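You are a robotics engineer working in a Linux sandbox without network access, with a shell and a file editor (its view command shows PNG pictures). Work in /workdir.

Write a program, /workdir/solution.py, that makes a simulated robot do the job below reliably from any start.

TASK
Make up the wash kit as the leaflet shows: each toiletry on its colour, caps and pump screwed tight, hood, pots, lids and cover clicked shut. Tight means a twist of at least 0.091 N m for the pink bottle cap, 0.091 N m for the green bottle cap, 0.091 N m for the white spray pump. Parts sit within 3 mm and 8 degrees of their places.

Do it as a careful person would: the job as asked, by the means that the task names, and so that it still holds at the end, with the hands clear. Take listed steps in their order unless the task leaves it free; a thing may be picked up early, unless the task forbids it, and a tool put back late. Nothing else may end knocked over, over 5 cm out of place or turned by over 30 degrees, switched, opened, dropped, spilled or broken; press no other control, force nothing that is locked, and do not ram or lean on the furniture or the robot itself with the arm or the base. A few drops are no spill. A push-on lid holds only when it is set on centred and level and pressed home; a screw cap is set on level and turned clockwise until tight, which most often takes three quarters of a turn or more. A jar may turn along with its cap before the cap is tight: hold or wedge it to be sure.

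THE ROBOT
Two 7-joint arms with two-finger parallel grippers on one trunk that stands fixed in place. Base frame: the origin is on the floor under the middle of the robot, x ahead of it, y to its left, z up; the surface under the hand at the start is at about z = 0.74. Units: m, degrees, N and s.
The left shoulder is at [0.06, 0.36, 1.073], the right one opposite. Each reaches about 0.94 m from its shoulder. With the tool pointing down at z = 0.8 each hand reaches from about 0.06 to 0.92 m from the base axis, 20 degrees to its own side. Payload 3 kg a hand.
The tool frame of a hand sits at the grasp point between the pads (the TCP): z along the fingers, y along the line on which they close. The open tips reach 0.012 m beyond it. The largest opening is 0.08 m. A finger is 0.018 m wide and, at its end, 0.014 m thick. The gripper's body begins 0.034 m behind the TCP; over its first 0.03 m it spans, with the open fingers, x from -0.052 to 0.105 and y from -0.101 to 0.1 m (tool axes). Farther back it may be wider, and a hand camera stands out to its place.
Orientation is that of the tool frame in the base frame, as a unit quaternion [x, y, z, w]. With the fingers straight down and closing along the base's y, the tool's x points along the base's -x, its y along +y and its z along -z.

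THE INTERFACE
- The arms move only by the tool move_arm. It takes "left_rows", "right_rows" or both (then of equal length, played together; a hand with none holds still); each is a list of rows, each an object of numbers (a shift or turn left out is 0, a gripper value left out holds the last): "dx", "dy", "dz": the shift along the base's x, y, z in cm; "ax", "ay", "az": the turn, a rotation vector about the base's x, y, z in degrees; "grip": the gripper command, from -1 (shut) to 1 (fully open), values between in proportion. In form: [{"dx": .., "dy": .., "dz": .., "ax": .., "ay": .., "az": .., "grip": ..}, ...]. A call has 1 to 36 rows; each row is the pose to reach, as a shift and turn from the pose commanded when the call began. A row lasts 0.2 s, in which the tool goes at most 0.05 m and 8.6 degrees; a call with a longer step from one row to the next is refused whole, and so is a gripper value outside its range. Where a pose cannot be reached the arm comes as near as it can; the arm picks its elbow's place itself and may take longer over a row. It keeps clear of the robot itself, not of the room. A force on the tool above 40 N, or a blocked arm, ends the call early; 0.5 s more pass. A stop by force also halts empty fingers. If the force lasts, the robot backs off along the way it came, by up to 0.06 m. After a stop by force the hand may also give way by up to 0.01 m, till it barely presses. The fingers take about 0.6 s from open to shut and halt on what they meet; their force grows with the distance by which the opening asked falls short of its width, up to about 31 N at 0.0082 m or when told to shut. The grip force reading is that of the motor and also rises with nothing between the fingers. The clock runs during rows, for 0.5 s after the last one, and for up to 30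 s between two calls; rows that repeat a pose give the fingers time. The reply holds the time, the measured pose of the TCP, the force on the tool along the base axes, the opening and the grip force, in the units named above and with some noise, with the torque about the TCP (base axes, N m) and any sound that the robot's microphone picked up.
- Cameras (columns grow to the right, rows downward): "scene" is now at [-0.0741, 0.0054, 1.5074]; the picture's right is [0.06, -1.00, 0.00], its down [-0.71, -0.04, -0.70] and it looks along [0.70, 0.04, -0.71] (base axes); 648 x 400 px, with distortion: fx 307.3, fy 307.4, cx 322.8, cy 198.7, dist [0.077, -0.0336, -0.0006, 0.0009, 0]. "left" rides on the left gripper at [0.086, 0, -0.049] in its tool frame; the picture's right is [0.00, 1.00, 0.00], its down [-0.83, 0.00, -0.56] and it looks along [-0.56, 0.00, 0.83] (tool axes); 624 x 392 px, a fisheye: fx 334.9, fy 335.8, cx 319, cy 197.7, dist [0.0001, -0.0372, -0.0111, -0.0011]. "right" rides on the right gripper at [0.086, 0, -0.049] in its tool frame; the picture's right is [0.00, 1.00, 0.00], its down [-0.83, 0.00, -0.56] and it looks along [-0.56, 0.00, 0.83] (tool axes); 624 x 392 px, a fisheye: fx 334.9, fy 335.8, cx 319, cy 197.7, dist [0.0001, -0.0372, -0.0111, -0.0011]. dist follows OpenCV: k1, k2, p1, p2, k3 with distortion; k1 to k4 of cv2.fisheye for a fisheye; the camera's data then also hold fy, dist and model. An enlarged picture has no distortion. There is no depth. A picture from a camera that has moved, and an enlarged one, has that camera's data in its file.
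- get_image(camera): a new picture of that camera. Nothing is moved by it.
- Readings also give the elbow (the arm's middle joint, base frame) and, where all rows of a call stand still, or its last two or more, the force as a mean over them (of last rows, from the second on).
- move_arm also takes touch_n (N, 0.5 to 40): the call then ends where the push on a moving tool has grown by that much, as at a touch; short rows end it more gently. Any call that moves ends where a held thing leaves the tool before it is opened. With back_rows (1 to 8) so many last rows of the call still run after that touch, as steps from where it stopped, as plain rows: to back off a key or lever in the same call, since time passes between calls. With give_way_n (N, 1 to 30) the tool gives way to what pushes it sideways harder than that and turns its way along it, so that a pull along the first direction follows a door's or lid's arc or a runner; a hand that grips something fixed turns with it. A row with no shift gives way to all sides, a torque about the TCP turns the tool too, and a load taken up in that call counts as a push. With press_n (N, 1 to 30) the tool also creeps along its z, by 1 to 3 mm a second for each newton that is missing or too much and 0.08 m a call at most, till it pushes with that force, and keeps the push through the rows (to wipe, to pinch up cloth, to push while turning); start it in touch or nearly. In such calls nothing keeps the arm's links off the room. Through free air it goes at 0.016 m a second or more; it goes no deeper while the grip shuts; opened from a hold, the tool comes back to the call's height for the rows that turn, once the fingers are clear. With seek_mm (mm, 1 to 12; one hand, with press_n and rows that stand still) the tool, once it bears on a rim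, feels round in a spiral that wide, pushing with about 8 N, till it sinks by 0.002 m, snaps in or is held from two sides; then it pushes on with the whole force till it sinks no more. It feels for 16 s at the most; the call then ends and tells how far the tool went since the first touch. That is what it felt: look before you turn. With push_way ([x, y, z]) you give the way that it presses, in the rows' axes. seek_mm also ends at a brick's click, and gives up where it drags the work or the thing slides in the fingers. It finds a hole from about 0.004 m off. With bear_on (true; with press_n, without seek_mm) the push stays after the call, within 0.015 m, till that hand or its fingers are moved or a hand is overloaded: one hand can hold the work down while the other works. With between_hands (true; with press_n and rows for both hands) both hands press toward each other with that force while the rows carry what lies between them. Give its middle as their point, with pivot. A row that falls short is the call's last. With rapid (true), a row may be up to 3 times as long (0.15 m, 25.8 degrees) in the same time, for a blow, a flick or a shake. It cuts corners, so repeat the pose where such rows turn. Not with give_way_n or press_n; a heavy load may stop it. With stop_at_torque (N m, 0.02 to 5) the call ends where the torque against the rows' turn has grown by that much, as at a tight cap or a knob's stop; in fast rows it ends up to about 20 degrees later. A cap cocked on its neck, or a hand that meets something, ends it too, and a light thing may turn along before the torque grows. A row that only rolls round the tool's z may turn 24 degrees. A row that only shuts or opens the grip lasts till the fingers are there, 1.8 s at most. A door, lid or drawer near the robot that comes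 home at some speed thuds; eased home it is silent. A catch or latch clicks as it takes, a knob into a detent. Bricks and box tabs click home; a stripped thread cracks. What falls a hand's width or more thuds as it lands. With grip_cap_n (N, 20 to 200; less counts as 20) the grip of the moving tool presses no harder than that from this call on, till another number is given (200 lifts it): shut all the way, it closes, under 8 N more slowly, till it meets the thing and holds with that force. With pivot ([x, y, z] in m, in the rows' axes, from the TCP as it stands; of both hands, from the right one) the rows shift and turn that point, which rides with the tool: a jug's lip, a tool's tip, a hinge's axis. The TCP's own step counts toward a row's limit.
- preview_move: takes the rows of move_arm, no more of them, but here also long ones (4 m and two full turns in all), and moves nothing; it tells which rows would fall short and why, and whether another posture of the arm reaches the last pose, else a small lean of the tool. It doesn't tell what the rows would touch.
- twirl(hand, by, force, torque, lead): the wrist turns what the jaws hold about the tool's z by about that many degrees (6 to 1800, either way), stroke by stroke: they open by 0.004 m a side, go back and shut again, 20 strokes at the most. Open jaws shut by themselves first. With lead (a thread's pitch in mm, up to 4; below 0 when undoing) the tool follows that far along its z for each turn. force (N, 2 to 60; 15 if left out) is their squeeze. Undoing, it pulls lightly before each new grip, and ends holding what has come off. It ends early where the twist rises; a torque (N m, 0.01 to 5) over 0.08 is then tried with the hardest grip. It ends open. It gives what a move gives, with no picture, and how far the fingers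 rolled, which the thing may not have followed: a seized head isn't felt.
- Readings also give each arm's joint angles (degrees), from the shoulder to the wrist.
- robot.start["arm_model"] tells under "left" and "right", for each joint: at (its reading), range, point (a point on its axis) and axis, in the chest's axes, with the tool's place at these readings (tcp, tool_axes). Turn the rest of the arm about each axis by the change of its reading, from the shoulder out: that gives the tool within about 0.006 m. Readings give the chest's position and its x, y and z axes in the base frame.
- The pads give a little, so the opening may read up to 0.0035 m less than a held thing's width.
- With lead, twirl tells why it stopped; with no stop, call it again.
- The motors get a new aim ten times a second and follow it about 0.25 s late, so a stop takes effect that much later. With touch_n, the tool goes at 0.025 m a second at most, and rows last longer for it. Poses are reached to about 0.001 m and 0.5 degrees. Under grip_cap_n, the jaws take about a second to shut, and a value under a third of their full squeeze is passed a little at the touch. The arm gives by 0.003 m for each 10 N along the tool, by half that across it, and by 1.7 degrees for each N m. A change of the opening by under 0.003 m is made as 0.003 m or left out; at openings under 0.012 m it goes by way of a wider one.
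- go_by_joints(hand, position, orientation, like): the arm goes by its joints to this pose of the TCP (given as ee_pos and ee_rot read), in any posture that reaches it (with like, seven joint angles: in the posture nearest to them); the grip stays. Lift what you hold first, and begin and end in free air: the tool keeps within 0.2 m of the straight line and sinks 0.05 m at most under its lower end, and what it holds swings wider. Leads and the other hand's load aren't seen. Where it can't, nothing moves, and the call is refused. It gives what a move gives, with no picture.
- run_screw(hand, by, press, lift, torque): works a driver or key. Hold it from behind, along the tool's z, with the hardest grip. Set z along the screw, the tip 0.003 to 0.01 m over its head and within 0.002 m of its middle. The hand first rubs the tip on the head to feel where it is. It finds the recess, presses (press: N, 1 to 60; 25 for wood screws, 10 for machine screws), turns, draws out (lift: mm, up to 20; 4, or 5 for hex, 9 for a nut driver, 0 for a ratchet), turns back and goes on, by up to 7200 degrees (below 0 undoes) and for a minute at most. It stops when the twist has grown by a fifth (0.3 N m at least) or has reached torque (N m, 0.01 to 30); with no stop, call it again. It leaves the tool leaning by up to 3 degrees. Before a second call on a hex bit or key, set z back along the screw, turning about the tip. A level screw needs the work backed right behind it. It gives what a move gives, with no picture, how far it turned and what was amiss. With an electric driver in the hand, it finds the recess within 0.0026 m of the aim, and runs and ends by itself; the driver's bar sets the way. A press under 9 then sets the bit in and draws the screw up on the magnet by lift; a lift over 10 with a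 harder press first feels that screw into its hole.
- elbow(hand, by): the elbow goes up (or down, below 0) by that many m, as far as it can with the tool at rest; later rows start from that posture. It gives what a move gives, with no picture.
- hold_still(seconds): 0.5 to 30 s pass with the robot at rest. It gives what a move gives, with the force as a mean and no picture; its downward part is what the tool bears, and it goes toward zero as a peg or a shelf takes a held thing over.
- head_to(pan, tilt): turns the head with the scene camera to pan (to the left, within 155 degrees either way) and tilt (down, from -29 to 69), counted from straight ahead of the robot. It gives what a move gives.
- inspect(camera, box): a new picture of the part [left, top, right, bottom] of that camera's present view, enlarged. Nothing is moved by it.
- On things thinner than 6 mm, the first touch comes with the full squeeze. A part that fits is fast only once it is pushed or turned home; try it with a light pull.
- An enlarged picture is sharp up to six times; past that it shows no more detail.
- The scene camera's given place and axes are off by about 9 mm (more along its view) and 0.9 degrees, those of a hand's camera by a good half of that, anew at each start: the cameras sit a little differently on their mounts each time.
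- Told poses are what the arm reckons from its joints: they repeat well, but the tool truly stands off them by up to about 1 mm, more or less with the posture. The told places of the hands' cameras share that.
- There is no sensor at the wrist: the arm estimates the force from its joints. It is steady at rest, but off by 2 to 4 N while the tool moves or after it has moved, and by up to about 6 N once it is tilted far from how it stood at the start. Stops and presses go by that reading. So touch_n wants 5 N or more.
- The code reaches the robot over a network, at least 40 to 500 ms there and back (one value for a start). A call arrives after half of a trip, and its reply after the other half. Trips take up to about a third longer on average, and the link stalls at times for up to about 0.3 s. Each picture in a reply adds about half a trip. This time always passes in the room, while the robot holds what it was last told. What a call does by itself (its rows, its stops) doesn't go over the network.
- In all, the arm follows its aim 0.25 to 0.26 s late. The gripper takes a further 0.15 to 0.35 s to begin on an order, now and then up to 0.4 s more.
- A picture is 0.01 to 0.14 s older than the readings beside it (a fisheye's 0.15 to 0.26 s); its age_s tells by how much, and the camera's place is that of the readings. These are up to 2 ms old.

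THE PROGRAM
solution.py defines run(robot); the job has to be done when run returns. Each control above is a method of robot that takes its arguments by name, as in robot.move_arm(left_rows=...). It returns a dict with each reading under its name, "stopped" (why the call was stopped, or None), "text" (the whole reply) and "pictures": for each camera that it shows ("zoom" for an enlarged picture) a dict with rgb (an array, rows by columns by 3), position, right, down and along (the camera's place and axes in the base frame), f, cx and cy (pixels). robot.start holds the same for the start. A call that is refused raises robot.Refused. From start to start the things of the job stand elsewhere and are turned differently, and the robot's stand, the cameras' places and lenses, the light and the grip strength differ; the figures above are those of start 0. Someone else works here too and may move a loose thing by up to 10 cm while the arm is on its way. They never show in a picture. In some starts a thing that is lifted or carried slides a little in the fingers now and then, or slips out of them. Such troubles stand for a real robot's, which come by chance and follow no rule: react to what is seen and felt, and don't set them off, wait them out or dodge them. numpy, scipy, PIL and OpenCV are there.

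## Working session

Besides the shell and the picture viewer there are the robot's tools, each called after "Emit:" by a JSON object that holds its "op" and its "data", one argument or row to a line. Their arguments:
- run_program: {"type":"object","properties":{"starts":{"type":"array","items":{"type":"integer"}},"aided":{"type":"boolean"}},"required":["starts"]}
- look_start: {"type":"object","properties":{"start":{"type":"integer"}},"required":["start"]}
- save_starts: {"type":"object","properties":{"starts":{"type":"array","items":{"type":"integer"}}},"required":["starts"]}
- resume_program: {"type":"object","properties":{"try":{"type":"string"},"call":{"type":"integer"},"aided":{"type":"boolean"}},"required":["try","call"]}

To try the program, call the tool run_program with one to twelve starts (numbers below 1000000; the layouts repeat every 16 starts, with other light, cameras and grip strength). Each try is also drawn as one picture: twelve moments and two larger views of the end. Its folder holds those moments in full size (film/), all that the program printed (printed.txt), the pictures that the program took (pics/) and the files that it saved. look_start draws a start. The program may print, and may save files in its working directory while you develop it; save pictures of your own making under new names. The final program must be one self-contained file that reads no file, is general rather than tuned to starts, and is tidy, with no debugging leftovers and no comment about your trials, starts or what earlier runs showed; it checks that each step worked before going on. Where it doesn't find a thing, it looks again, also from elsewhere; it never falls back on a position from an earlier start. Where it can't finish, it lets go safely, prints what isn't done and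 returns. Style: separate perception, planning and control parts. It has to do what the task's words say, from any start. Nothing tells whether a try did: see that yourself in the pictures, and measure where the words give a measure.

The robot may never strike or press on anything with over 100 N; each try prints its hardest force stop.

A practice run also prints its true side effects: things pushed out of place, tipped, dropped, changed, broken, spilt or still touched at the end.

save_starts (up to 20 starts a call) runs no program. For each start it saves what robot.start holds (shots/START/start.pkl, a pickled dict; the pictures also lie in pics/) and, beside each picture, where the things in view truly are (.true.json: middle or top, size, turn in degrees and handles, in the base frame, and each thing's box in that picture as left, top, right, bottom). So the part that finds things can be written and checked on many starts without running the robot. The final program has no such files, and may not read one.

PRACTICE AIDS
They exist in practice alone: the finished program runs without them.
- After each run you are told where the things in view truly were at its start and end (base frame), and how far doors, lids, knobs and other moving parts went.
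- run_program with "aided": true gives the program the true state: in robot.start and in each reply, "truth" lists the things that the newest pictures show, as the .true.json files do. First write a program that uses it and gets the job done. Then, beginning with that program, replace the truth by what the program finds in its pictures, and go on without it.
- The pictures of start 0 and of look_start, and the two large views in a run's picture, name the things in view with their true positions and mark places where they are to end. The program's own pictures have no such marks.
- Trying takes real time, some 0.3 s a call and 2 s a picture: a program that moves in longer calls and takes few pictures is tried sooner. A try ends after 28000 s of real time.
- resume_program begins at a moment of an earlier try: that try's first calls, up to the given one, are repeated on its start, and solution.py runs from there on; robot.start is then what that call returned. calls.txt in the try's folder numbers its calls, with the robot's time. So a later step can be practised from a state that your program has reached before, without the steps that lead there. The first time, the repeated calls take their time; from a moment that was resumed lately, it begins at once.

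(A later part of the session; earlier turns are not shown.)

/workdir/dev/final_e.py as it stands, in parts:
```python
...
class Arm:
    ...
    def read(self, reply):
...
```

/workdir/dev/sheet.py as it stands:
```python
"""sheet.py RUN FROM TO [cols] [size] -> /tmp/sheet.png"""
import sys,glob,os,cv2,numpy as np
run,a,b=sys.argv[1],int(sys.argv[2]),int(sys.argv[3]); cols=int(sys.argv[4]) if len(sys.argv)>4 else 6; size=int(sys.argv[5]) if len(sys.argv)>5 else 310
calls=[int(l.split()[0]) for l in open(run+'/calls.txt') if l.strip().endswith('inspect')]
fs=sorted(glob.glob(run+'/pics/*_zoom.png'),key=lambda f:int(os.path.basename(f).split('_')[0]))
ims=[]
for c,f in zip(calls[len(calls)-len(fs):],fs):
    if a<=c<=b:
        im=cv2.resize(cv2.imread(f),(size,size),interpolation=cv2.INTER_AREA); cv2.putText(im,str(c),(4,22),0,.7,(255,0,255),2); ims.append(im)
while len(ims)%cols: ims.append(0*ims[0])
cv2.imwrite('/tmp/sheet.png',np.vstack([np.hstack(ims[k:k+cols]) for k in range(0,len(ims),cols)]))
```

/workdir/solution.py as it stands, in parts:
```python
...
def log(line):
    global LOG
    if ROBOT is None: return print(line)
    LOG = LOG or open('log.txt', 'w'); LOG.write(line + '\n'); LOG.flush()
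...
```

Emit:
{"op": "run_program", "data": {
  "starts": [187,157,134,180,181,184,185,171],
  "aided": true
}}

```text
start 187: the program ran to its end; ended at 1918 s after 988 calls; force stops 0; side effects: none; picture: runs/066_start187/film.png
truly, at the start (base frame, m): grey wash case middle [0.721, 0.02, 0.752], turned -91.0 degrees; long divider middle [0.92, 0.285, 0.757], turned -111.0 degrees; short divider middle [0.882, 0.299, 0.757], turned -111.0 degrees; short divider middle [0.845, 0.313, 0.757], turned -111.0 degrees; pink travel bottle middle [0.587, 0.058, 0.777], turned -77.0 degrees; white bottle nozzle middle [0.691, -0.146, 0.756], turned -92.0 degrees; green travel bottle middle [0.664, 0.173, 0.777], turned -100.0 degrees; white bottle nozzle middle [0.689, -0.204, 0.756], turned -92.0 degrees; blue spray bottle middle [0.706, 0.293, 0.777], turned -103.0 degrees; orange cream pot middle [0.584, 0.161, 0.753], turned -92.0 degrees; yellow soap holder middle [0.569, 0.25, 0.748], turned -87.0 degrees; small soap cake middle [0.588, 0.322, 0.75], turned -134.0 degrees; small black tube middle [0.612, 0.416, 0.784], turned -50.0 degrees; pink bottle cap middle [0.56, -0.252, 0.752], turned -128.0 degrees; green bottle cap middle [0.617, -0.132, 0.752], turned -55.0 degrees; white spray pump middle [0.686, -0.282, 0.795], turned -92.0 degrees
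truly, at the end (base frame, m): grey wash case middle [0.674, 0.003, 0.752], turned -99.0 degrees; long divider middle [0.674, 0.003, 0.753], turned -99.0 degrees; short divider middle [0.679, 0.029, 0.753], turned 171.0 degrees; short divider middle [0.67, -0.025, 0.753], turned -9.0 degrees; pink travel bottle middle [0.71, 0.051, 0.781], turned -100.0 degrees; white bottle nozzle middle [0.71, 0.051, 0.819], turned -99.0 degrees; green travel bottle middle [0.7, -0.002, 0.781], turned -99.0 degrees; white bottle nozzle middle [0.7, -0.003, 0.819], turned -24.0 degrees; blue spray bottle middle [0.693, -0.055, 0.781], turned -98.0 degrees; orange cream pot middle [0.656, 0.06, 0.757], turned -87.0 degrees; yellow soap holder middle [0.647, 0.008, 0.752], turned -97.0 degrees; small soap cake middle [0.646, 0.007, 0.758], turned 173.0 degrees; small black tube middle [0.639, -0.047, 0.788], turned -97.0 degrees; pink bottle cap middle [0.71, 0.051, 0.819], turned -138.0 degrees; green bottle cap middle [0.7, -0.002, 0.819], turned -49.0 degrees; white spray pump middle [0.693, -0.055, 0.796], turned -96.0 degrees
Setback: the blue bottle has slipped out of the fingers.
Setback: the first short divider has slipped out of the fingers.
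Setback: the first short divider has to be stood up.
amiss [] silent set() left []

start 157: the program ran to its end; ended at 1689 s after 893 calls; force stops 0; side effects: none; picture: runs/066_start157/film.png
truly, at the start (base frame, m): grey wash case middle [0.742, -0.008, 0.752], turned -109.0 degrees; long divider middle [0.843, 0.259, 0.757], turned -85.0 degrees; short divider middle [0.803, 0.255, 0.757], turned -85.0 degrees; short divider middle [0.763, 0.251, 0.757], turned -85.0 degrees; pink travel bottle middle [0.66, 0.147, 0.777], turned -94.0 degrees; white bottle nozzle middle [0.699, -0.215, 0.756], turned -96.0 degrees; green travel bottle middle [0.698, 0.224, 0.777], turned -100.0 degrees; white bottle nozzle middle [0.693, -0.273, 0.756], turned -96.0 degrees; blue spray bottle middle [0.673, 0.286, 0.777], turned -91.0 degrees; orange cream pot middle [0.598, 0.158, 0.753], turned -88.0 degrees; yellow soap holder middle [0.572, 0.24, 0.748], turned -81.0 degrees; small soap cake middle [0.574, 0.327, 0.75], turned -97.0 degrees; small black tube middle [0.628, 0.438, 0.784], turned -45.0 degrees; pink bottle cap middle [0.603, -0.248, 0.752], turned -118.0 degrees; green bottle cap middle [0.581, -0.15, 0.752], turned -99.0 degrees; white spray pump middle [0.685, -0.35, 0.795], turned -96.0 degrees
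truly, at the end (base frame, m): grey wash case middle [0.673, 0.002, 0.752], turned -90.0 degrees; long divider middle [0.673, 0.002, 0.753], turned -90.0 degrees; short divider middle [0.672, 0.029, 0.753], turned 0.0 degrees; short divider middle [0.673, -0.025, 0.753], turned 1.0 degrees; pink travel bottle middle [0.7, 0.056, 0.781], turned -92.0 degrees; white bottle nozzle middle [0.7, 0.056, 0.819], turned -61.0 degrees; green travel bottle middle [0.7, 0.002, 0.781], turned -91.0 degrees; white bottle nozzle middle [0.7, 0.002, 0.819], turned 6.0 degrees; blue spray bottle middle [0.699, -0.051, 0.781], turned -88.0 degrees; orange cream pot middle [0.645, 0.056, 0.757], turned -87.0 degrees; yellow soap holder middle [0.646, 0.002, 0.752], turned -89.0 degrees; small soap cake middle [0.646, 0.003, 0.758], turned -177.0 degrees; small black tube middle [0.647, -0.053, 0.788], turned -90.0 degrees; pink bottle cap middle [0.7, 0.056, 0.819], turned -121.0 degrees; green bottle cap middle [0.7, 0.002, 0.819], turned -98.0 degrees; white spray pump middle [0.699, -0.051, 0.796], turned -86.0 degrees
Setback: there is no way to move the second short divider.
Setback: the first nozzle has slipped out of the fingers.
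Setback: the soap lid has slipped out of the fingers.
amiss [] silent set() left []

start 134: the program ran to its end; ended at 1712 s after 924 calls; force stops 0; side effects: none; picture: runs/066_start134/film.png
truly, at the start (base frame, m): grey wash case middle [0.756, -0.02, 0.752], turned -72.0 degrees; long divider middle [0.864, 0.257, 0.757], turned -92.0 degrees; short divider middle [0.824, 0.258, 0.757], turned -92.0 degrees; short divider middle [0.784, 0.259, 0.757], turned -92.0 degrees; pink travel bottle middle [0.696, 0.131, 0.777], turned -94.0 degrees; white bottle nozzle middle [0.692, -0.228, 0.756], turned -93.0 degrees; green travel bottle middle [0.69, 0.219, 0.777], turned -82.0 degrees; white bottle nozzle middle [0.688, -0.286, 0.756], turned -93.0 degrees; blue spray bottle middle [0.667, 0.313, 0.777], turned -66.0 degrees; orange cream pot middle [0.563, 0.069, 0.753], turned -84.0 degrees; yellow soap holder middle [0.553, 0.258, 0.748], turned -88.0 degrees; small soap cake middle [0.559, 0.352, 0.75], turned -96.0 degrees; small black tube middle [0.614, 0.399, 0.784], turned -71.0 degrees; pink bottle cap middle [0.559, -0.218, 0.752], turned -129.0 degrees; green bottle cap middle [0.631, -0.158, 0.752], turned -99.0 degrees; white spray pump middle [0.684, -0.364, 0.795], turned -93.0 degrees
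truly, at the end (base frame, m): grey wash case middle [0.674, 0.003, 0.752], turned -91.0 degrees; long divider middle [0.674, 0.004, 0.753], turned -91.0 degrees; short divider middle [0.674, 0.03, 0.753], turned -1.0 degrees; short divider middle [0.673, -0.024, 0.753], turned -1.0 degrees; pink travel bottle middle [0.703, 0.056, 0.781], turned -91.0 degrees; white bottle nozzle middle [0.703, 0.056, 0.819], turned -103.0 degrees; green travel bottle middle [0.702, 0.003, 0.781], turned -92.0 degrees; white bottle nozzle middle [0.702, 0.003, 0.819], turned -109.0 degrees; blue spray bottle middle [0.7, -0.05, 0.781], turned -89.0 degrees; orange cream pot middle [0.648, 0.058, 0.757], turned -86.0 degrees; yellow soap holder middle [0.647, 0.003, 0.752], turned -91.0 degrees; small soap cake middle [0.648, 0.003, 0.758], turned 176.0 degrees; small black tube middle [0.646, -0.05, 0.788], turned -93.0 degrees; pink bottle cap middle [0.703, 0.056, 0.819], turned -146.0 degrees; green bottle cap middle [0.702, 0.003, 0.819], turned -103.0 degrees; white spray pump middle [0.7, -0.05, 0.796], turned -84.0 degrees
Setback: there is no way to move the soap lid.
Setback: the cover has slipped out of the fingers.
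amiss [] silent set() left []

start 180: the program ran to its end; ended at 1977 s after 1057 calls; force stops 0; side effects: none; picture: runs/066_start180/film.png
truly, at the start (base frame, m): grey wash case middle [0.754, 0.012, 0.752], turned -81.0 degrees; long divider middle [0.854, 0.326, 0.757], turned -98.0 degrees; short divider middle [0.814, 0.331, 0.757], turned -98.0 degrees; short divider middle [0.775, 0.337, 0.757], turned -98.0 degrees; pink travel bottle middle [0.685, 0.146, 0.777], turned -105.0 degrees; white bottle nozzle middle [0.668, -0.227, 0.756], turned -76.0 degrees; green travel bottle middle [0.791, 0.166, 0.777], turned -101.0 degrees; white bottle nozzle middle [0.682, -0.283, 0.756], turned -76.0 degrees; blue spray bottle middle [0.705, 0.263, 0.777], turned -100.0 degrees; orange cream pot middle [0.64, 0.074, 0.753], turned -87.0 degrees; yellow soap holder middle [0.602, 0.223, 0.748], turned -60.0 degrees; small soap cake middle [0.646, 0.334, 0.75], turned -89.0 degrees; small black tube middle [0.551, 0.385, 0.784], turned -71.0 degrees; pink bottle cap middle [0.556, -0.131, 0.752], turned -84.0 degrees; green bottle cap middle [0.564, -0.026, 0.752], turned -78.0 degrees; white spray pump middle [0.701, -0.358, 0.795], turned -76.0 degrees
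truly, at the end (base frame, m): grey wash case middle [0.672, 0.002, 0.752], turned -92.0 degrees; long divider middle [0.672, 0.002, 0.753], turned -92.0 degrees; short divider middle [0.672, 0.029, 0.753], turned -1.0 degrees; short divider middle [0.671, -0.025, 0.753], turned -2.0 degrees; pink travel bottle middle [0.7, 0.055, 0.781], turned -93.0 degrees; white bottle nozzle middle [0.7, 0.055, 0.819], turned -74.0 degrees; green travel bottle middle [0.699, 0.002, 0.781], turned -91.0 degrees; white bottle nozzle middle [0.699, 0.002, 0.819], turned -11.0 degrees; blue spray bottle middle [0.697, -0.053, 0.781], turned -89.0 degrees; orange cream pot middle [0.645, 0.056, 0.757], turned -60.0 degrees; yellow soap holder middle [0.645, 0.001, 0.752], turned -91.0 degrees; small soap cake middle [0.646, 0.0, 0.758], turned -2.0 degrees; small black tube middle [0.643, -0.05, 0.788], turned -93.0 degrees; pink bottle cap middle [0.7, 0.055, 0.819], turned -85.0 degrees; green bottle cap middle [0.699, 0.002, 0.819], turned -79.0 degrees; white spray pump middle [0.697, -0.053, 0.796], turned -74.0 degrees
Setback: the first short divider is not in its slots.
Setback: the pink cap is not where it was.
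Setback: the purple pot has slipped out of the fingers.
Setback: the pot lid has slipped out of the fingers.
amiss [] silent set() left []

start 181: the program ran to its end; ended at 1756 s after 947 calls; force stops 0; side effects: none; picture: runs/066_start181/film.png
truly, at the start (base frame, m): grey wash case middle [0.754, 0.005, 0.752], turned -94.0 degrees; long divider middle [0.854, 0.261, 0.757], turned -94.0 degrees; short divider middle [0.814, 0.264, 0.757], turned -94.0 degrees; short divider middle [0.774, 0.266, 0.757], turned -94.0 degrees; pink travel bottle middle [0.638, 0.065, 0.777], turned -109.0 degrees; white bottle nozzle middle [0.684, -0.207, 0.756], turned -85.0 degrees; green travel bottle middle [0.706, 0.239, 0.777], turned -96.0 degrees; white bottle nozzle middle [0.689, -0.265, 0.756], turned -85.0 degrees; blue spray bottle middle [0.691, 0.332, 0.777], turned -96.0 degrees; orange cream pot middle [0.669, 0.157, 0.753], turned -104.0 degrees; yellow soap holder middle [0.591, 0.235, 0.748], turned -97.0 degrees; small soap cake middle [0.579, 0.325, 0.75], turned -73.0 degrees; small black tube middle [0.657, 0.463, 0.784], turned -43.0 degrees; pink bottle cap middle [0.553, -0.251, 0.752], turned -105.0 degrees; green bottle cap middle [0.638, -0.038, 0.752], turned -87.0 degrees; white spray pump middle [0.696, -0.343, 0.795], turned -85.0 degrees
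truly, at the end (base frame, m): grey wash case middle [0.673, 0.004, 0.752], turned -91.0 degrees; long divider middle [0.672, 0.003, 0.753], turned -91.0 degrees; short divider middle [0.673, 0.031, 0.753], turned -1.0 degrees; short divider middle [0.672, -0.023, 0.753], turned 0.0 degrees; pink travel bottle middle [0.701, 0.057, 0.781], turned -92.0 degrees; white bottle nozzle middle [0.701, 0.057, 0.819], turned -84.0 degrees; green travel bottle middle [0.699, 0.004, 0.781], turned -91.0 degrees; white bottle nozzle middle [0.7, 0.004, 0.819], turned -16.0 degrees; blue spray bottle middle [0.699, -0.05, 0.781], turned -90.0 degrees; orange cream pot middle [0.645, 0.058, 0.757], turned -151.0 degrees; yellow soap holder middle [0.645, 0.003, 0.752], turned -91.0 degrees; small soap cake middle [0.644, 0.002, 0.758], turned 1.0 degrees; small black tube middle [0.645, -0.05, 0.788], turned -91.0 degrees; pink bottle cap middle [0.701, 0.057, 0.819], turned -105.0 degrees; green bottle cap middle [0.699, 0.004, 0.819], turned -88.0 degrees; white spray pump middle [0.699, -0.05, 0.796], turned -91.0 degrees
Setback: the pot lid has slipped out of the fingers.
amiss [] silent set() left []

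start 184: the program ran to its end; ended at 1966 s after 982 calls; force stops 0; side effects: none; picture: runs/066_start184/film.png
truly, at the start (base frame, m): grey wash case middle [0.698, 0.003, 0.752], turned -103.0 degrees; long divider middle [0.902, 0.158, 0.757], turned -89.0 degrees; short divider middle [0.862, 0.157, 0.757], turned -89.0 degrees; short divider middle [0.822, 0.157, 0.757], turned -89.0 degrees; pink travel bottle middle [0.576, 0.06, 0.777], turned -56.0 degrees; white bottle nozzle middle [0.677, -0.235, 0.756], turned -93.0 degrees; green travel bottle middle [0.743, 0.202, 0.777], turned -92.0 degrees; white bottle nozzle middle [0.675, -0.293, 0.756], turned -93.0 degrees; blue spray bottle middle [0.689, 0.329, 0.777], turned -103.0 degrees; orange cream pot middle [0.622, 0.168, 0.753], turned -86.0 degrees; yellow soap holder middle [0.592, 0.262, 0.748], turned -54.0 degrees; small soap cake middle [0.696, 0.27, 0.75], turned -100.0 degrees; small black tube middle [0.569, 0.416, 0.784], turned -97.0 degrees; pink bottle cap middle [0.651, -0.135, 0.752], turned -73.0 degrees; green bottle cap middle [0.564, -0.044, 0.752], turned -59.0 degrees; white spray pump middle [0.671, -0.37, 0.795], turned -93.0 degrees
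truly, at the end (base frame, m): grey wash case middle [0.651, 0.0, 0.752], turned -92.0 degrees; long divider middle [0.651, 0.0, 0.753], turned -92.0 degrees; short divider middle [0.652, 0.027, 0.753], turned -2.0 degrees; short divider middle [0.65, -0.027, 0.753], turned -2.0 degrees; pink travel bottle middle [0.68, 0.053, 0.781], turned -92.0 degrees; white bottle nozzle middle [0.68, 0.053, 0.819], turned -95.0 degrees; green travel bottle middle [0.678, -0.001, 0.781], turned -92.0 degrees; white bottle nozzle middle [0.678, -0.001, 0.819], turned -23.0 degrees; blue spray bottle middle [0.676, -0.055, 0.781], turned -92.0 degrees; orange cream pot middle [0.626, 0.054, 0.757], turned -121.0 degrees; yellow soap holder middle [0.624, 0.001, 0.752], turned -91.0 degrees; small soap cake middle [0.624, 0.0, 0.758], turned 177.0 degrees; small black tube middle [0.623, -0.053, 0.788], turned -91.0 degrees; pink bottle cap middle [0.68, 0.053, 0.819], turned -76.0 degrees; green bottle cap middle [0.678, -0.001, 0.819], turned -52.0 degrees; white spray pump middle [0.676, -0.055, 0.797], turned -91.0 degrees
Setback: the case is not where it was.
Setback: the soap holder has slipped out of the fingers.
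Setback: there is no way to move the soap lid.
Setback: there is no way to move the soap lid.
Setback: the soap lid has slipped out of the fingers.
amiss [] silent set() left []

start 185: the program ran to its end; ended at 1128 s after 434 calls; force stops 0; side effects: none; picture: runs/066_start185/film.png
truly, at the start (base frame, m): grey wash case middle [0.775, -0.003, 0.752], turned -63.0 degrees; long divider middle [0.838, 0.251, 0.757], turned -85.0 degrees; short divider middle [0.798, 0.248, 0.757], turned -85.0 degrees; short divider middle [0.758, 0.245, 0.757], turned -85.0 degrees; pink travel bottle middle [0.584, 0.042, 0.777], turned -77.0 degrees; white bottle nozzle middle [0.731, -0.268, 0.756], turned -92.0 degrees; green travel bottle middle [0.671, 0.179, 0.777], turned -94.0 degrees; white bottle nozzle middle [0.729, -0.326, 0.756], turned -92.0 degrees; blue spray bottle middle [0.683, 0.268, 0.777], turned -72.0 degrees; orange cream pot middle [0.586, 0.127, 0.753], turned -118.0 degrees; yellow soap holder middle [0.592, 0.217, 0.748], turned -93.0 degrees; small soap cake middle [0.581, 0.309, 0.75], turned -71.0 degrees; small black tube middle [0.611, 0.451, 0.784], turned -84.0 degrees; pink bottle cap middle [0.671, -0.153, 0.752], turned -119.0 degrees; green bottle cap middle [0.573, -0.15, 0.752], turned -69.0 degrees; white spray pump middle [0.726, -0.404, 0.795], turned -92.0 degrees
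truly, at the end (base frame, m): grey wash case middle [0.674, -0.001, 0.752], turned -97.0 degrees; long divider middle [0.674, -0.001, 0.753], turned -97.0 degrees; short divider middle [0.678, 0.026, 0.753], turned 173.0 degrees; short divider middle [0.672, -0.028, 0.753], turned -7.0 degrees; pink travel bottle middle [0.707, 0.048, 0.781], turned -94.0 degrees; white bottle nozzle middle [0.707, 0.048, 0.819], turned -81.0 degrees; green travel bottle middle [0.701, -0.003, 0.781], turned -96.0 degrees; white bottle nozzle middle [0.638, 0.013, 0.753], turned 58.0 degrees; blue spray bottle middle [0.695, -0.058, 0.781], turned -98.0 degrees; orange cream pot middle [0.586, 0.127, 0.753], turned -118.0 degrees; yellow soap holder middle [0.592, 0.217, 0.748], turned -93.0 degrees; small soap cake middle [0.581, 0.309, 0.75], turned -71.0 degrees; small black tube middle [0.611, 0.451, 0.784], turned -84.0 degrees; pink bottle cap middle [0.671, -0.153, 0.752], turned -119.0 degrees; green bottle cap middle [0.573, -0.15, 0.752], turned -69.0 degrees; white spray pump middle [0.695, -0.058, 0.796], turned -101.0 degrees
Setback: the second nozzle has slipped out of the fingers.
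Setback: the second nozzle has to be stood up.
Setback: there is no way to move the second nozzle.
Setback: there is no way to get at the second nozzle.
Setback: the second nozzle has to be stood up.
Setback: there is no way to move the second nozzle.
Setback: there is no way to get at the second nozzle.
Setback: the second nozzle has to be stood up.
Setback: there is no way to move the second nozzle.
Setback: there is no way to get at the second nozzle.
Setback: the second nozzle has to be stood up.
Setback: the second nozzle has to be stood up.
Setback: there is no way to move the second nozzle.
Setback: there is no way to get at the second nozzle.
Setback: the second nozzle has to be stood up.
Setback: there is no way to move the second nozzle.
Setback: there is no way to get at the second nozzle.
Setback: the second nozzle has to be stood up.
Setback: there is no way to move the second nozzle.
Setback: there is no way to get at the second nozzle.
Setback: the second nozzle has to be stood up.
Setback: there is no way to move the second nozzle.
FAILED step 5 [('first nozzle', 'second nozzle', 'pump')] <run_path>.Trouble: there is no way to get at the second nozzle
amiss [] silent set() left ['second nozzle', 'pink cap', 'green cap', 'hood', 'soap holder', 'orange pot', 'tube', 'soap', 'purple pot', 'soap lid', 'pot lid', 'cover']

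start 171: the program ran to its end; ended at 1788 s after 853 calls; force stops 0; side effects: none; picture: runs/066_start171/film.png
truly, at the start (base frame, m): grey wash case middle [0.721, 0.02, 0.752], turned -91.0 degrees; long divider middle [0.92, 0.285, 0.757], turned -111.0 degrees; short divider middle [0.882, 0.299, 0.757], turned -111.0 degrees; short divider middle [0.845, 0.313, 0.757], turned -111.0 degrees; pink travel bottle middle [0.587, 0.058, 0.777], turned -77.0 degrees; white bottle nozzle middle [0.691, -0.146, 0.756], turned -92.0 degrees; green travel bottle middle [0.664, 0.173, 0.777], turned -100.0 degrees; white bottle nozzle middle [0.689, -0.204, 0.756], turned -92.0 degrees; blue spray bottle middle [0.706, 0.293, 0.777], turned -103.0 degrees; orange cream pot middle [0.584, 0.161, 0.753], turned -92.0 degrees; yellow soap holder middle [0.569, 0.25, 0.748], turned -87.0 degrees; small soap cake middle [0.588, 0.322, 0.75], turned -134.0 degrees; small black tube middle [0.612, 0.416, 0.784], turned -50.0 degrees; pink bottle cap middle [0.56, -0.252, 0.752], turned -128.0 degrees; green bottle cap middle [0.617, -0.132, 0.752], turned -55.0 degrees; white spray pump middle [0.686, -0.282, 0.795], turned -92.0 degrees
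truly, at the end (base frame, m): grey wash case middle [0.672, -0.001, 0.752], turned -98.0 degrees; long divider middle [0.672, -0.001, 0.753], turned -98.0 degrees; short divider middle [0.675, 0.026, 0.753], turned -8.0 degrees; short divider middle [0.668, -0.028, 0.753], turned -8.0 degrees; pink travel bottle middle [0.707, 0.048, 0.781], turned -98.0 degrees; white bottle nozzle middle [0.707, 0.048, 0.819], turned -95.0 degrees; green travel bottle middle [0.699, -0.004, 0.781], turned -98.0 degrees; white bottle nozzle middle [0.699, -0.004, 0.819], turned -23.0 degrees; blue spray bottle middle [0.691, -0.057, 0.781], turned -98.0 degrees; orange cream pot middle [0.652, 0.056, 0.757], turned -102.0 degrees; yellow soap holder middle [0.646, 0.003, 0.752], turned -97.0 degrees; small soap cake middle [0.645, 0.003, 0.758], turned -100.0 degrees; small black tube middle [0.638, -0.05, 0.788], turned -98.0 degrees; pink bottle cap middle [0.707, 0.048, 0.819], turned -135.0 degrees; green bottle cap middle [0.699, -0.004, 0.819], turned -64.0 degrees; white spray pump middle [0.691, -0.057, 0.796], turned -99.0 degrees
amiss [] silent set() left []
```

```bash
cd /workdir && cp solution.py /tmp/dev066.py && cp dev/final_e.py solution.py; python3 - <<'E'
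import glob,re,numpy as np
v=[]
for f in sorted(glob.glob('runs/066_*/log.txt')):
    t=open(f).read()
    p=[abs(np.array(m.split(),float)[[0,2]]).max() for m in re.findall(r'parked \w+ \[(.*?)\]',t)]
    print(f.split('/')[1],len(p),'max',max(p),'>45:',sum(x>45 for x in p),'unwound',re.findall(r'unwound \w+ \[.*?\] (.*)',t),'tube',re.findall(r'carried tube (\S+)',t))
E
W=170 dev/ev.sh 066_start185 | head -12; grep -n "second nozzle" runs/066_start185/log.txt | sed -n 1,16p | cut -c1-170; sed -n '/^def pinched/,/^def edge_grasps/p' src/3_planning.py; grep -n "^RIM\|^FLOOR\|RIM, \|^CELLS" src/1_parts.py | head -5
```

```text
066_start134 8 max 47.9 >45: 2 unwound ['None', 'None'] tube ['0.85']
066_start157 10 max 51.4 >45: 1 unwound ['None'] tube ['0.91']
066_start171 8 max 59.2 >45: 4 unwound ['None', 'None', 'None', 'None'] tube ['0.84']
066_start180 8 max 58.3 >45: 1 unwound ['None'] tube ['0.82']
066_start181 10 max 59.4 >45: 2 unwound ['None', 'None'] tube ['0.87']
066_start184 8 max 60.4 >45: 1 unwound ['None'] tube ['0.78']
066_start185 9 max 53.7 >45: 1 unwound ['None'] tube []
066_start187 16 max 50.9 >45: 2 unwound ['None', 'None'] tube ['0.84']
      TRUE SLIDE second short divider [-0.8 -0.4 2.9] tilt 4
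#168   identified second short divider (669.4 -28.7 742.5 y-6.7) 1.04 case ERR [-0.6 -0.7] 0
      stopped #281 stopped in row 27 (right hand): the held thing left the tool
#281 TROUBLE the second nozzle is not where it was
#286   identified second nozzle (627.6 12.5 752.8 y89.0) 0.85 fallen ERR [-1.6 0.4] 
#302 TROUBLE there is no way to move the second nozzle
#302 TROUBLE there is no way to get at the second nozzle
#310   identified second nozzle (630.3 12.7 747.4 y93.5) 0.71 fallen ERR [0.2 1.1] 
#310 TROUBLE there is no way to move the second nozzle
#310 TROUBLE there is no way to get at the second nozzle
#318   identified second nozzle (630.1 12.6 747.6 y94.1) 0.72 fallen ERR [0.0 1.1] 
#326   identified second nozzle (629.6 12.9 747.9 y91.5) 0.79 fallen ERR [-0.1 1.1] 
340:#271   saw second nozzle (728.0 -326.7 747.5 y-91.9) 1.00 moved [-0.1 -0.0 0.2] 0.00 ERR [-1.0 -0.7] 
348:#274   plan second nozzle right 8.80 take [148.1 -25.0 0.0] put [98.4 -25.0 0.0] at [-0.2 0.0 22.1] drop 0.00
349:#276   saw second nozzle (728.1 -326.2 747.7 y-91.9) 1.00 moved [0.1 0.5 0.4] -0.00 ERR [-0.9 -0.2] 
350:#279   took second nozzle error [0.3 -0.2 -0.3] 19.20 j[-85  36 -84] m[556 -50  16 -56] | w18.6 f[1.0 2.4 -2.2] 
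351:#280   in hand second nozzle 0.85 [0.9 -0.1 0.5] [-0.0 -0.1 0.0]
354:#281 TROUBLE the second nozzle is not where it was | w12.8 f[2.5 0.5 -1.3] 
356:#284   search second nozzle
357:#286   search second nozzle
363:#286   identified second nozzle (627.6 12.5 752.8 y89.0) 0.85 fallen ERR [-1.6 0.4] 
366:#294   examine second nozzle
367:#294   examine second nozzle
368:#294   examine second nozzle
374:#294   identified second nozzle (629.4 13.0 748.4 y91.6) 0.78 fallen ERR [-0.3 1.2] 
376:#302   examine second nozzle
377:#302   examine second nozzle
378:#302   examine second nozzle
def pinched(points):
    """The middle and width of what the fingers would close on, of points in the tool's frame; None if it would slip out."""
    inside, around = (points[(abs(points[:, 0]) < FINGER_HALF + more) & (points[:, 2] < TIP + more)] for more in (-1.2, 0.8))
    if not len(inside) or np.ptp(around[:, 1]) > min(np.ptp(inside[:, 1]) + 0.4, 62):
        return None
    low, high = inside[:, 1].min(), inside[:, 1].max()
    first, second = (inside[abs(inside[:, 1] - side) < 0.5][:, ::2] for side in (low, high))
    apart = np.maximum(first.min(axis=0), second.min(axis=0)) - np.minimum(first.max(axis=0), second.max(axis=0))
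    return ((low + high) / 2, high - low) if apart.max() < 0.2 * (high - low) else None


def plan_lifting(reach, obstacles, shape, pose, spots):
    """Ways to pinch whatever stands out of a thing that is hemmed in, and to lay it down at one of some spots."""
    def cost(way):
        tool = pose @ way.grasp
        if box_gaps(apply(inverse(way.grasp), shape.points[::5]), BODY).min() < 1.5:
            return np.inf
        return taking_cost(reach, near, tool, way.hold.width + way.hold.play)

    points, middle = apply(pose, surface(shape.pieces + shape.others, 1.3)), apply(pose, shape.middle)
    near, options = obstacles.near(middle, 330), []
    square = [np.degrees(np.arctan2(y, x)) + k for x, y, z in pose[:3, :3].T if abs(z) < 0.9 for k in range(0, 360, 90)]
    shifts = [along for along in (0, 8, -8, 18, -18, 30, -30, 50, -50) if abs(along) < shape.radius]
    for heading, along in itertools.product(square + list(range(0, 360, 15)), shifts):
        way = turn("z", heading)[:, 0]
        strip = points[abs((points - middle) @ way - along) < 24]
        top = strip[abs((strip - middle) @ way - along) < 6, 2].max(initial=0)
        for pitch, depth in itertools.product((0, 15, -15, 30, -30), (2.3, 3, 4.5, 7, 11, 16, 22)):
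            tool = fingertips_at(np.r_[(middle + along * way)[:2], top - depth], heading, pitch)
            pinch = pinched(apply(inverse(tool), strip))
            for play in (12, 5) if pinch and pinch[1] > FALLS[shape].narrowest else ():
                hold = Hold(pinch[1], (), play=play, squeeze=4.5, grope=GROPE * (depth < 5))
                options.append((20 / depth + abs(pitch) / 15 + abs(along) / 15 + 12 / play, Transfer(hold, inverse(pose) @ tool @ upright(y=pinch[0]), (0, 0))))
    lean = resting(shape, pose[:3, :3])
    for (_, way), spot in itertools.product(cheapest(options, cost, 6), spots):
        place = upright(*spot[:2, 3], obstacles.table)
        way.hold.drop = max(0, 2 - Obstacles(np.zeros((0, 3)), obstacles.table).hand_gap(place @ lean @ way.grasp @ upright(z=TIP - FINGER[0, 5]), 0))
        room, spin = best_spin(reach, obstacles.near(place[:3, 3], 330), raised(place, way.hold.drop), 0, lean @ way.grasp,
                               way.hold.width + way.hold.release, pose @ way.grasp)
        goal = place @ upright(yaw=spin) @ lean
        if room < np.inf and offset(goal, pose) > 25 and Obstacles(obstacles.points, -np.inf).gap(goal, shape.box) > 8:
            yield way, goal


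def edge_grasps(reach, obstacles, shape, pose):
6:FLOOR, RIM, LEDGE = 4.0, 24.0, 13.4
8:CELLS = {"pink": (-54, 27), "green": (0, 27), "blue": (54, 27),
106:             frame_bars(0, RIM, 82, 55, 3) + frame_bars(11, LEDGE, 85.7, 58.6, 3.6))
```

```bash
cd /workdir && python3 dev/sheet.py runs/066_start185 305 345 6 300; cat dev/tlift.py
```

```text
import sys; sys.path.insert(0,'/workdir/dev')
from dry import *
def world(upto):
    job=Job(Fake()); w=job.world; w.poses,w.bases,w.scenery=layout(0); w.put('case',upright(672,0,740,-90))
    for a in job.crew.arms: a.table=740.0
    for n in FITTINGS:
        if n==upto: break
        w.poses[n]=w.seat(n); w.bases[n]=FITTINGS[n].base
    return job,w
rng=np.random.default_rng(1)
def trial(name,pose=None,tilt=0):
    job,w=world(name); shape=SHAPES[name]
    if pose is None:
        cell=CELLS[rng.choice(['orange','yellow','black'])]; r=24-np.ptp(shape.points[:,0])/2-(3 if tilt%180 else 0)
        pose=w.poses['case']@upright(*(cell+rng.uniform(-r,r,2)),FLOOR,rng.uniform(0,360))@resting(shape,turn('x',tilt))
    w.poses[name],w.bases[name]=pose,FALLEN; LINES.clear(); t=time.time()
    job.handler.relay=lambda *a: None
    direct=job.handler.turning(name,[]) if tilt_of(pose)>12 else None
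    t1=time.time(); r=job.handler.lift_out(name)
    print(name,'%.0f'%tilt_of(pose),'direct',bool(direct),'%.0fs'%(t1-t),'lift',r,'%.0fs'%(time.time()-t1),LINES[-1][-135:] if r else '',flush=True)
if __name__=='__main__':
    for a in sys.argv[1:]:
        n,ts=a.split(':')
        for tilt in ts.split(','): trial(n,tilt=float(tilt))
```

View /tmp/sheet.png

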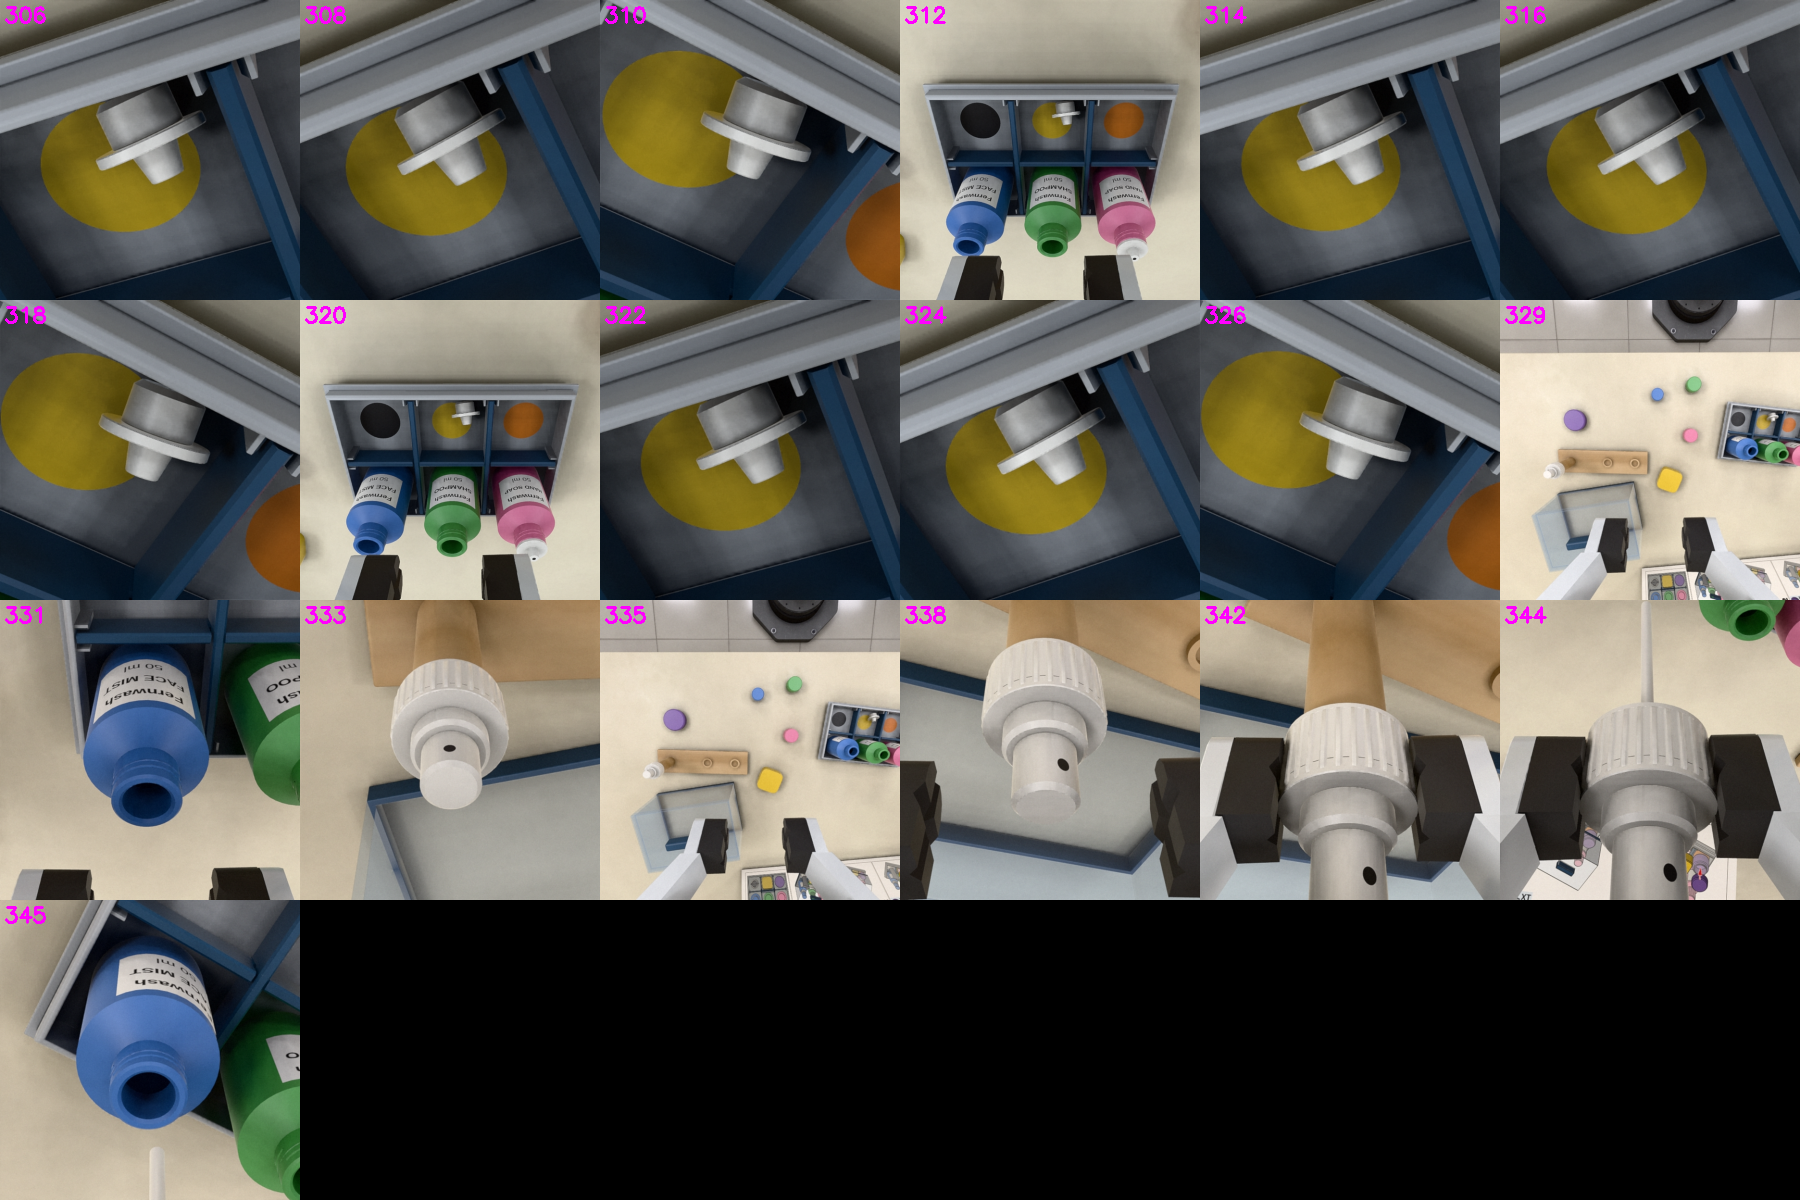

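```bash
cd /workdir && python3 dev/final.py dev/final_f.py && diff dev/final_e.py dev/final_f.py; python3 -m py_compile dev/final_f.py && cp dev/final_f.py solution.py && grep -n -E "note\(|open\(|pickle|truth" solution.py
```

```text
2667 lines; longest 160
43c43
<         super().__init__(f"there is no way to take the {name}")
---
>         super().__init__(f"there is no way to move the {name}")
1609,1611c1609,1611
<     def is_contorted(self):
<         """Whether the shoulder has gone over into its mirrored posture, in which the elbow tends to hang low."""
<         return abs(self.joints[[0, 2]]).max() > 90
---
>     def contortion(self):
>         """How far the shoulder has gone over towards its mirrored posture, in which the elbow tends to hang low."""
>         return abs(self.joints[[0, 2]]).max()
1653c1653
<             raise Trouble(f"the {self.side} hand fell short")
---
>             raise Blocked(self.grasp.name) if self.grasp else Trouble(f"the {self.side} hand fell short")
1740c1740
<         if self.busy is not arm or arm.is_contorted and not arm.grasp:
---
>         if self.busy is not arm or arm.contortion > 75 and not arm.grasp:
1752c1752
<         if arm.is_contorted:
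---
>         if arm.contortion > 45:
2044c2044,2045
<         """Looks at what the hand holds: how it sits when it has just been taken, and later whether it has slid."""
---
>         """Looks at what the hand holds: how it sits when it has just been taken, and later whether it has slid.
>         What is too thin to be felt between the fingers has to be seen there."""
2062c2063
<         best, least = max(0.45, still + 0.15), 7 if shape in DIVIDERS else 1.5
---
>         best, least, seen = max(0.45, still + 0.15), 7 if shape in DIVIDERS else 1.5, still > 0.25
2067c2068,2070
<                 best, grasp.pose = slid.support, inverse(tool) @ slid.pose @ inverse(grasp.first_look) @ grasp.taken
---
>                 best, seen, grasp.pose = slid.support, True, inverse(tool) @ slid.pose @ inverse(grasp.first_look) @ grasp.taken
>         if not seen and arm.width < 1:
>             raise Missing(grasp.name)
```

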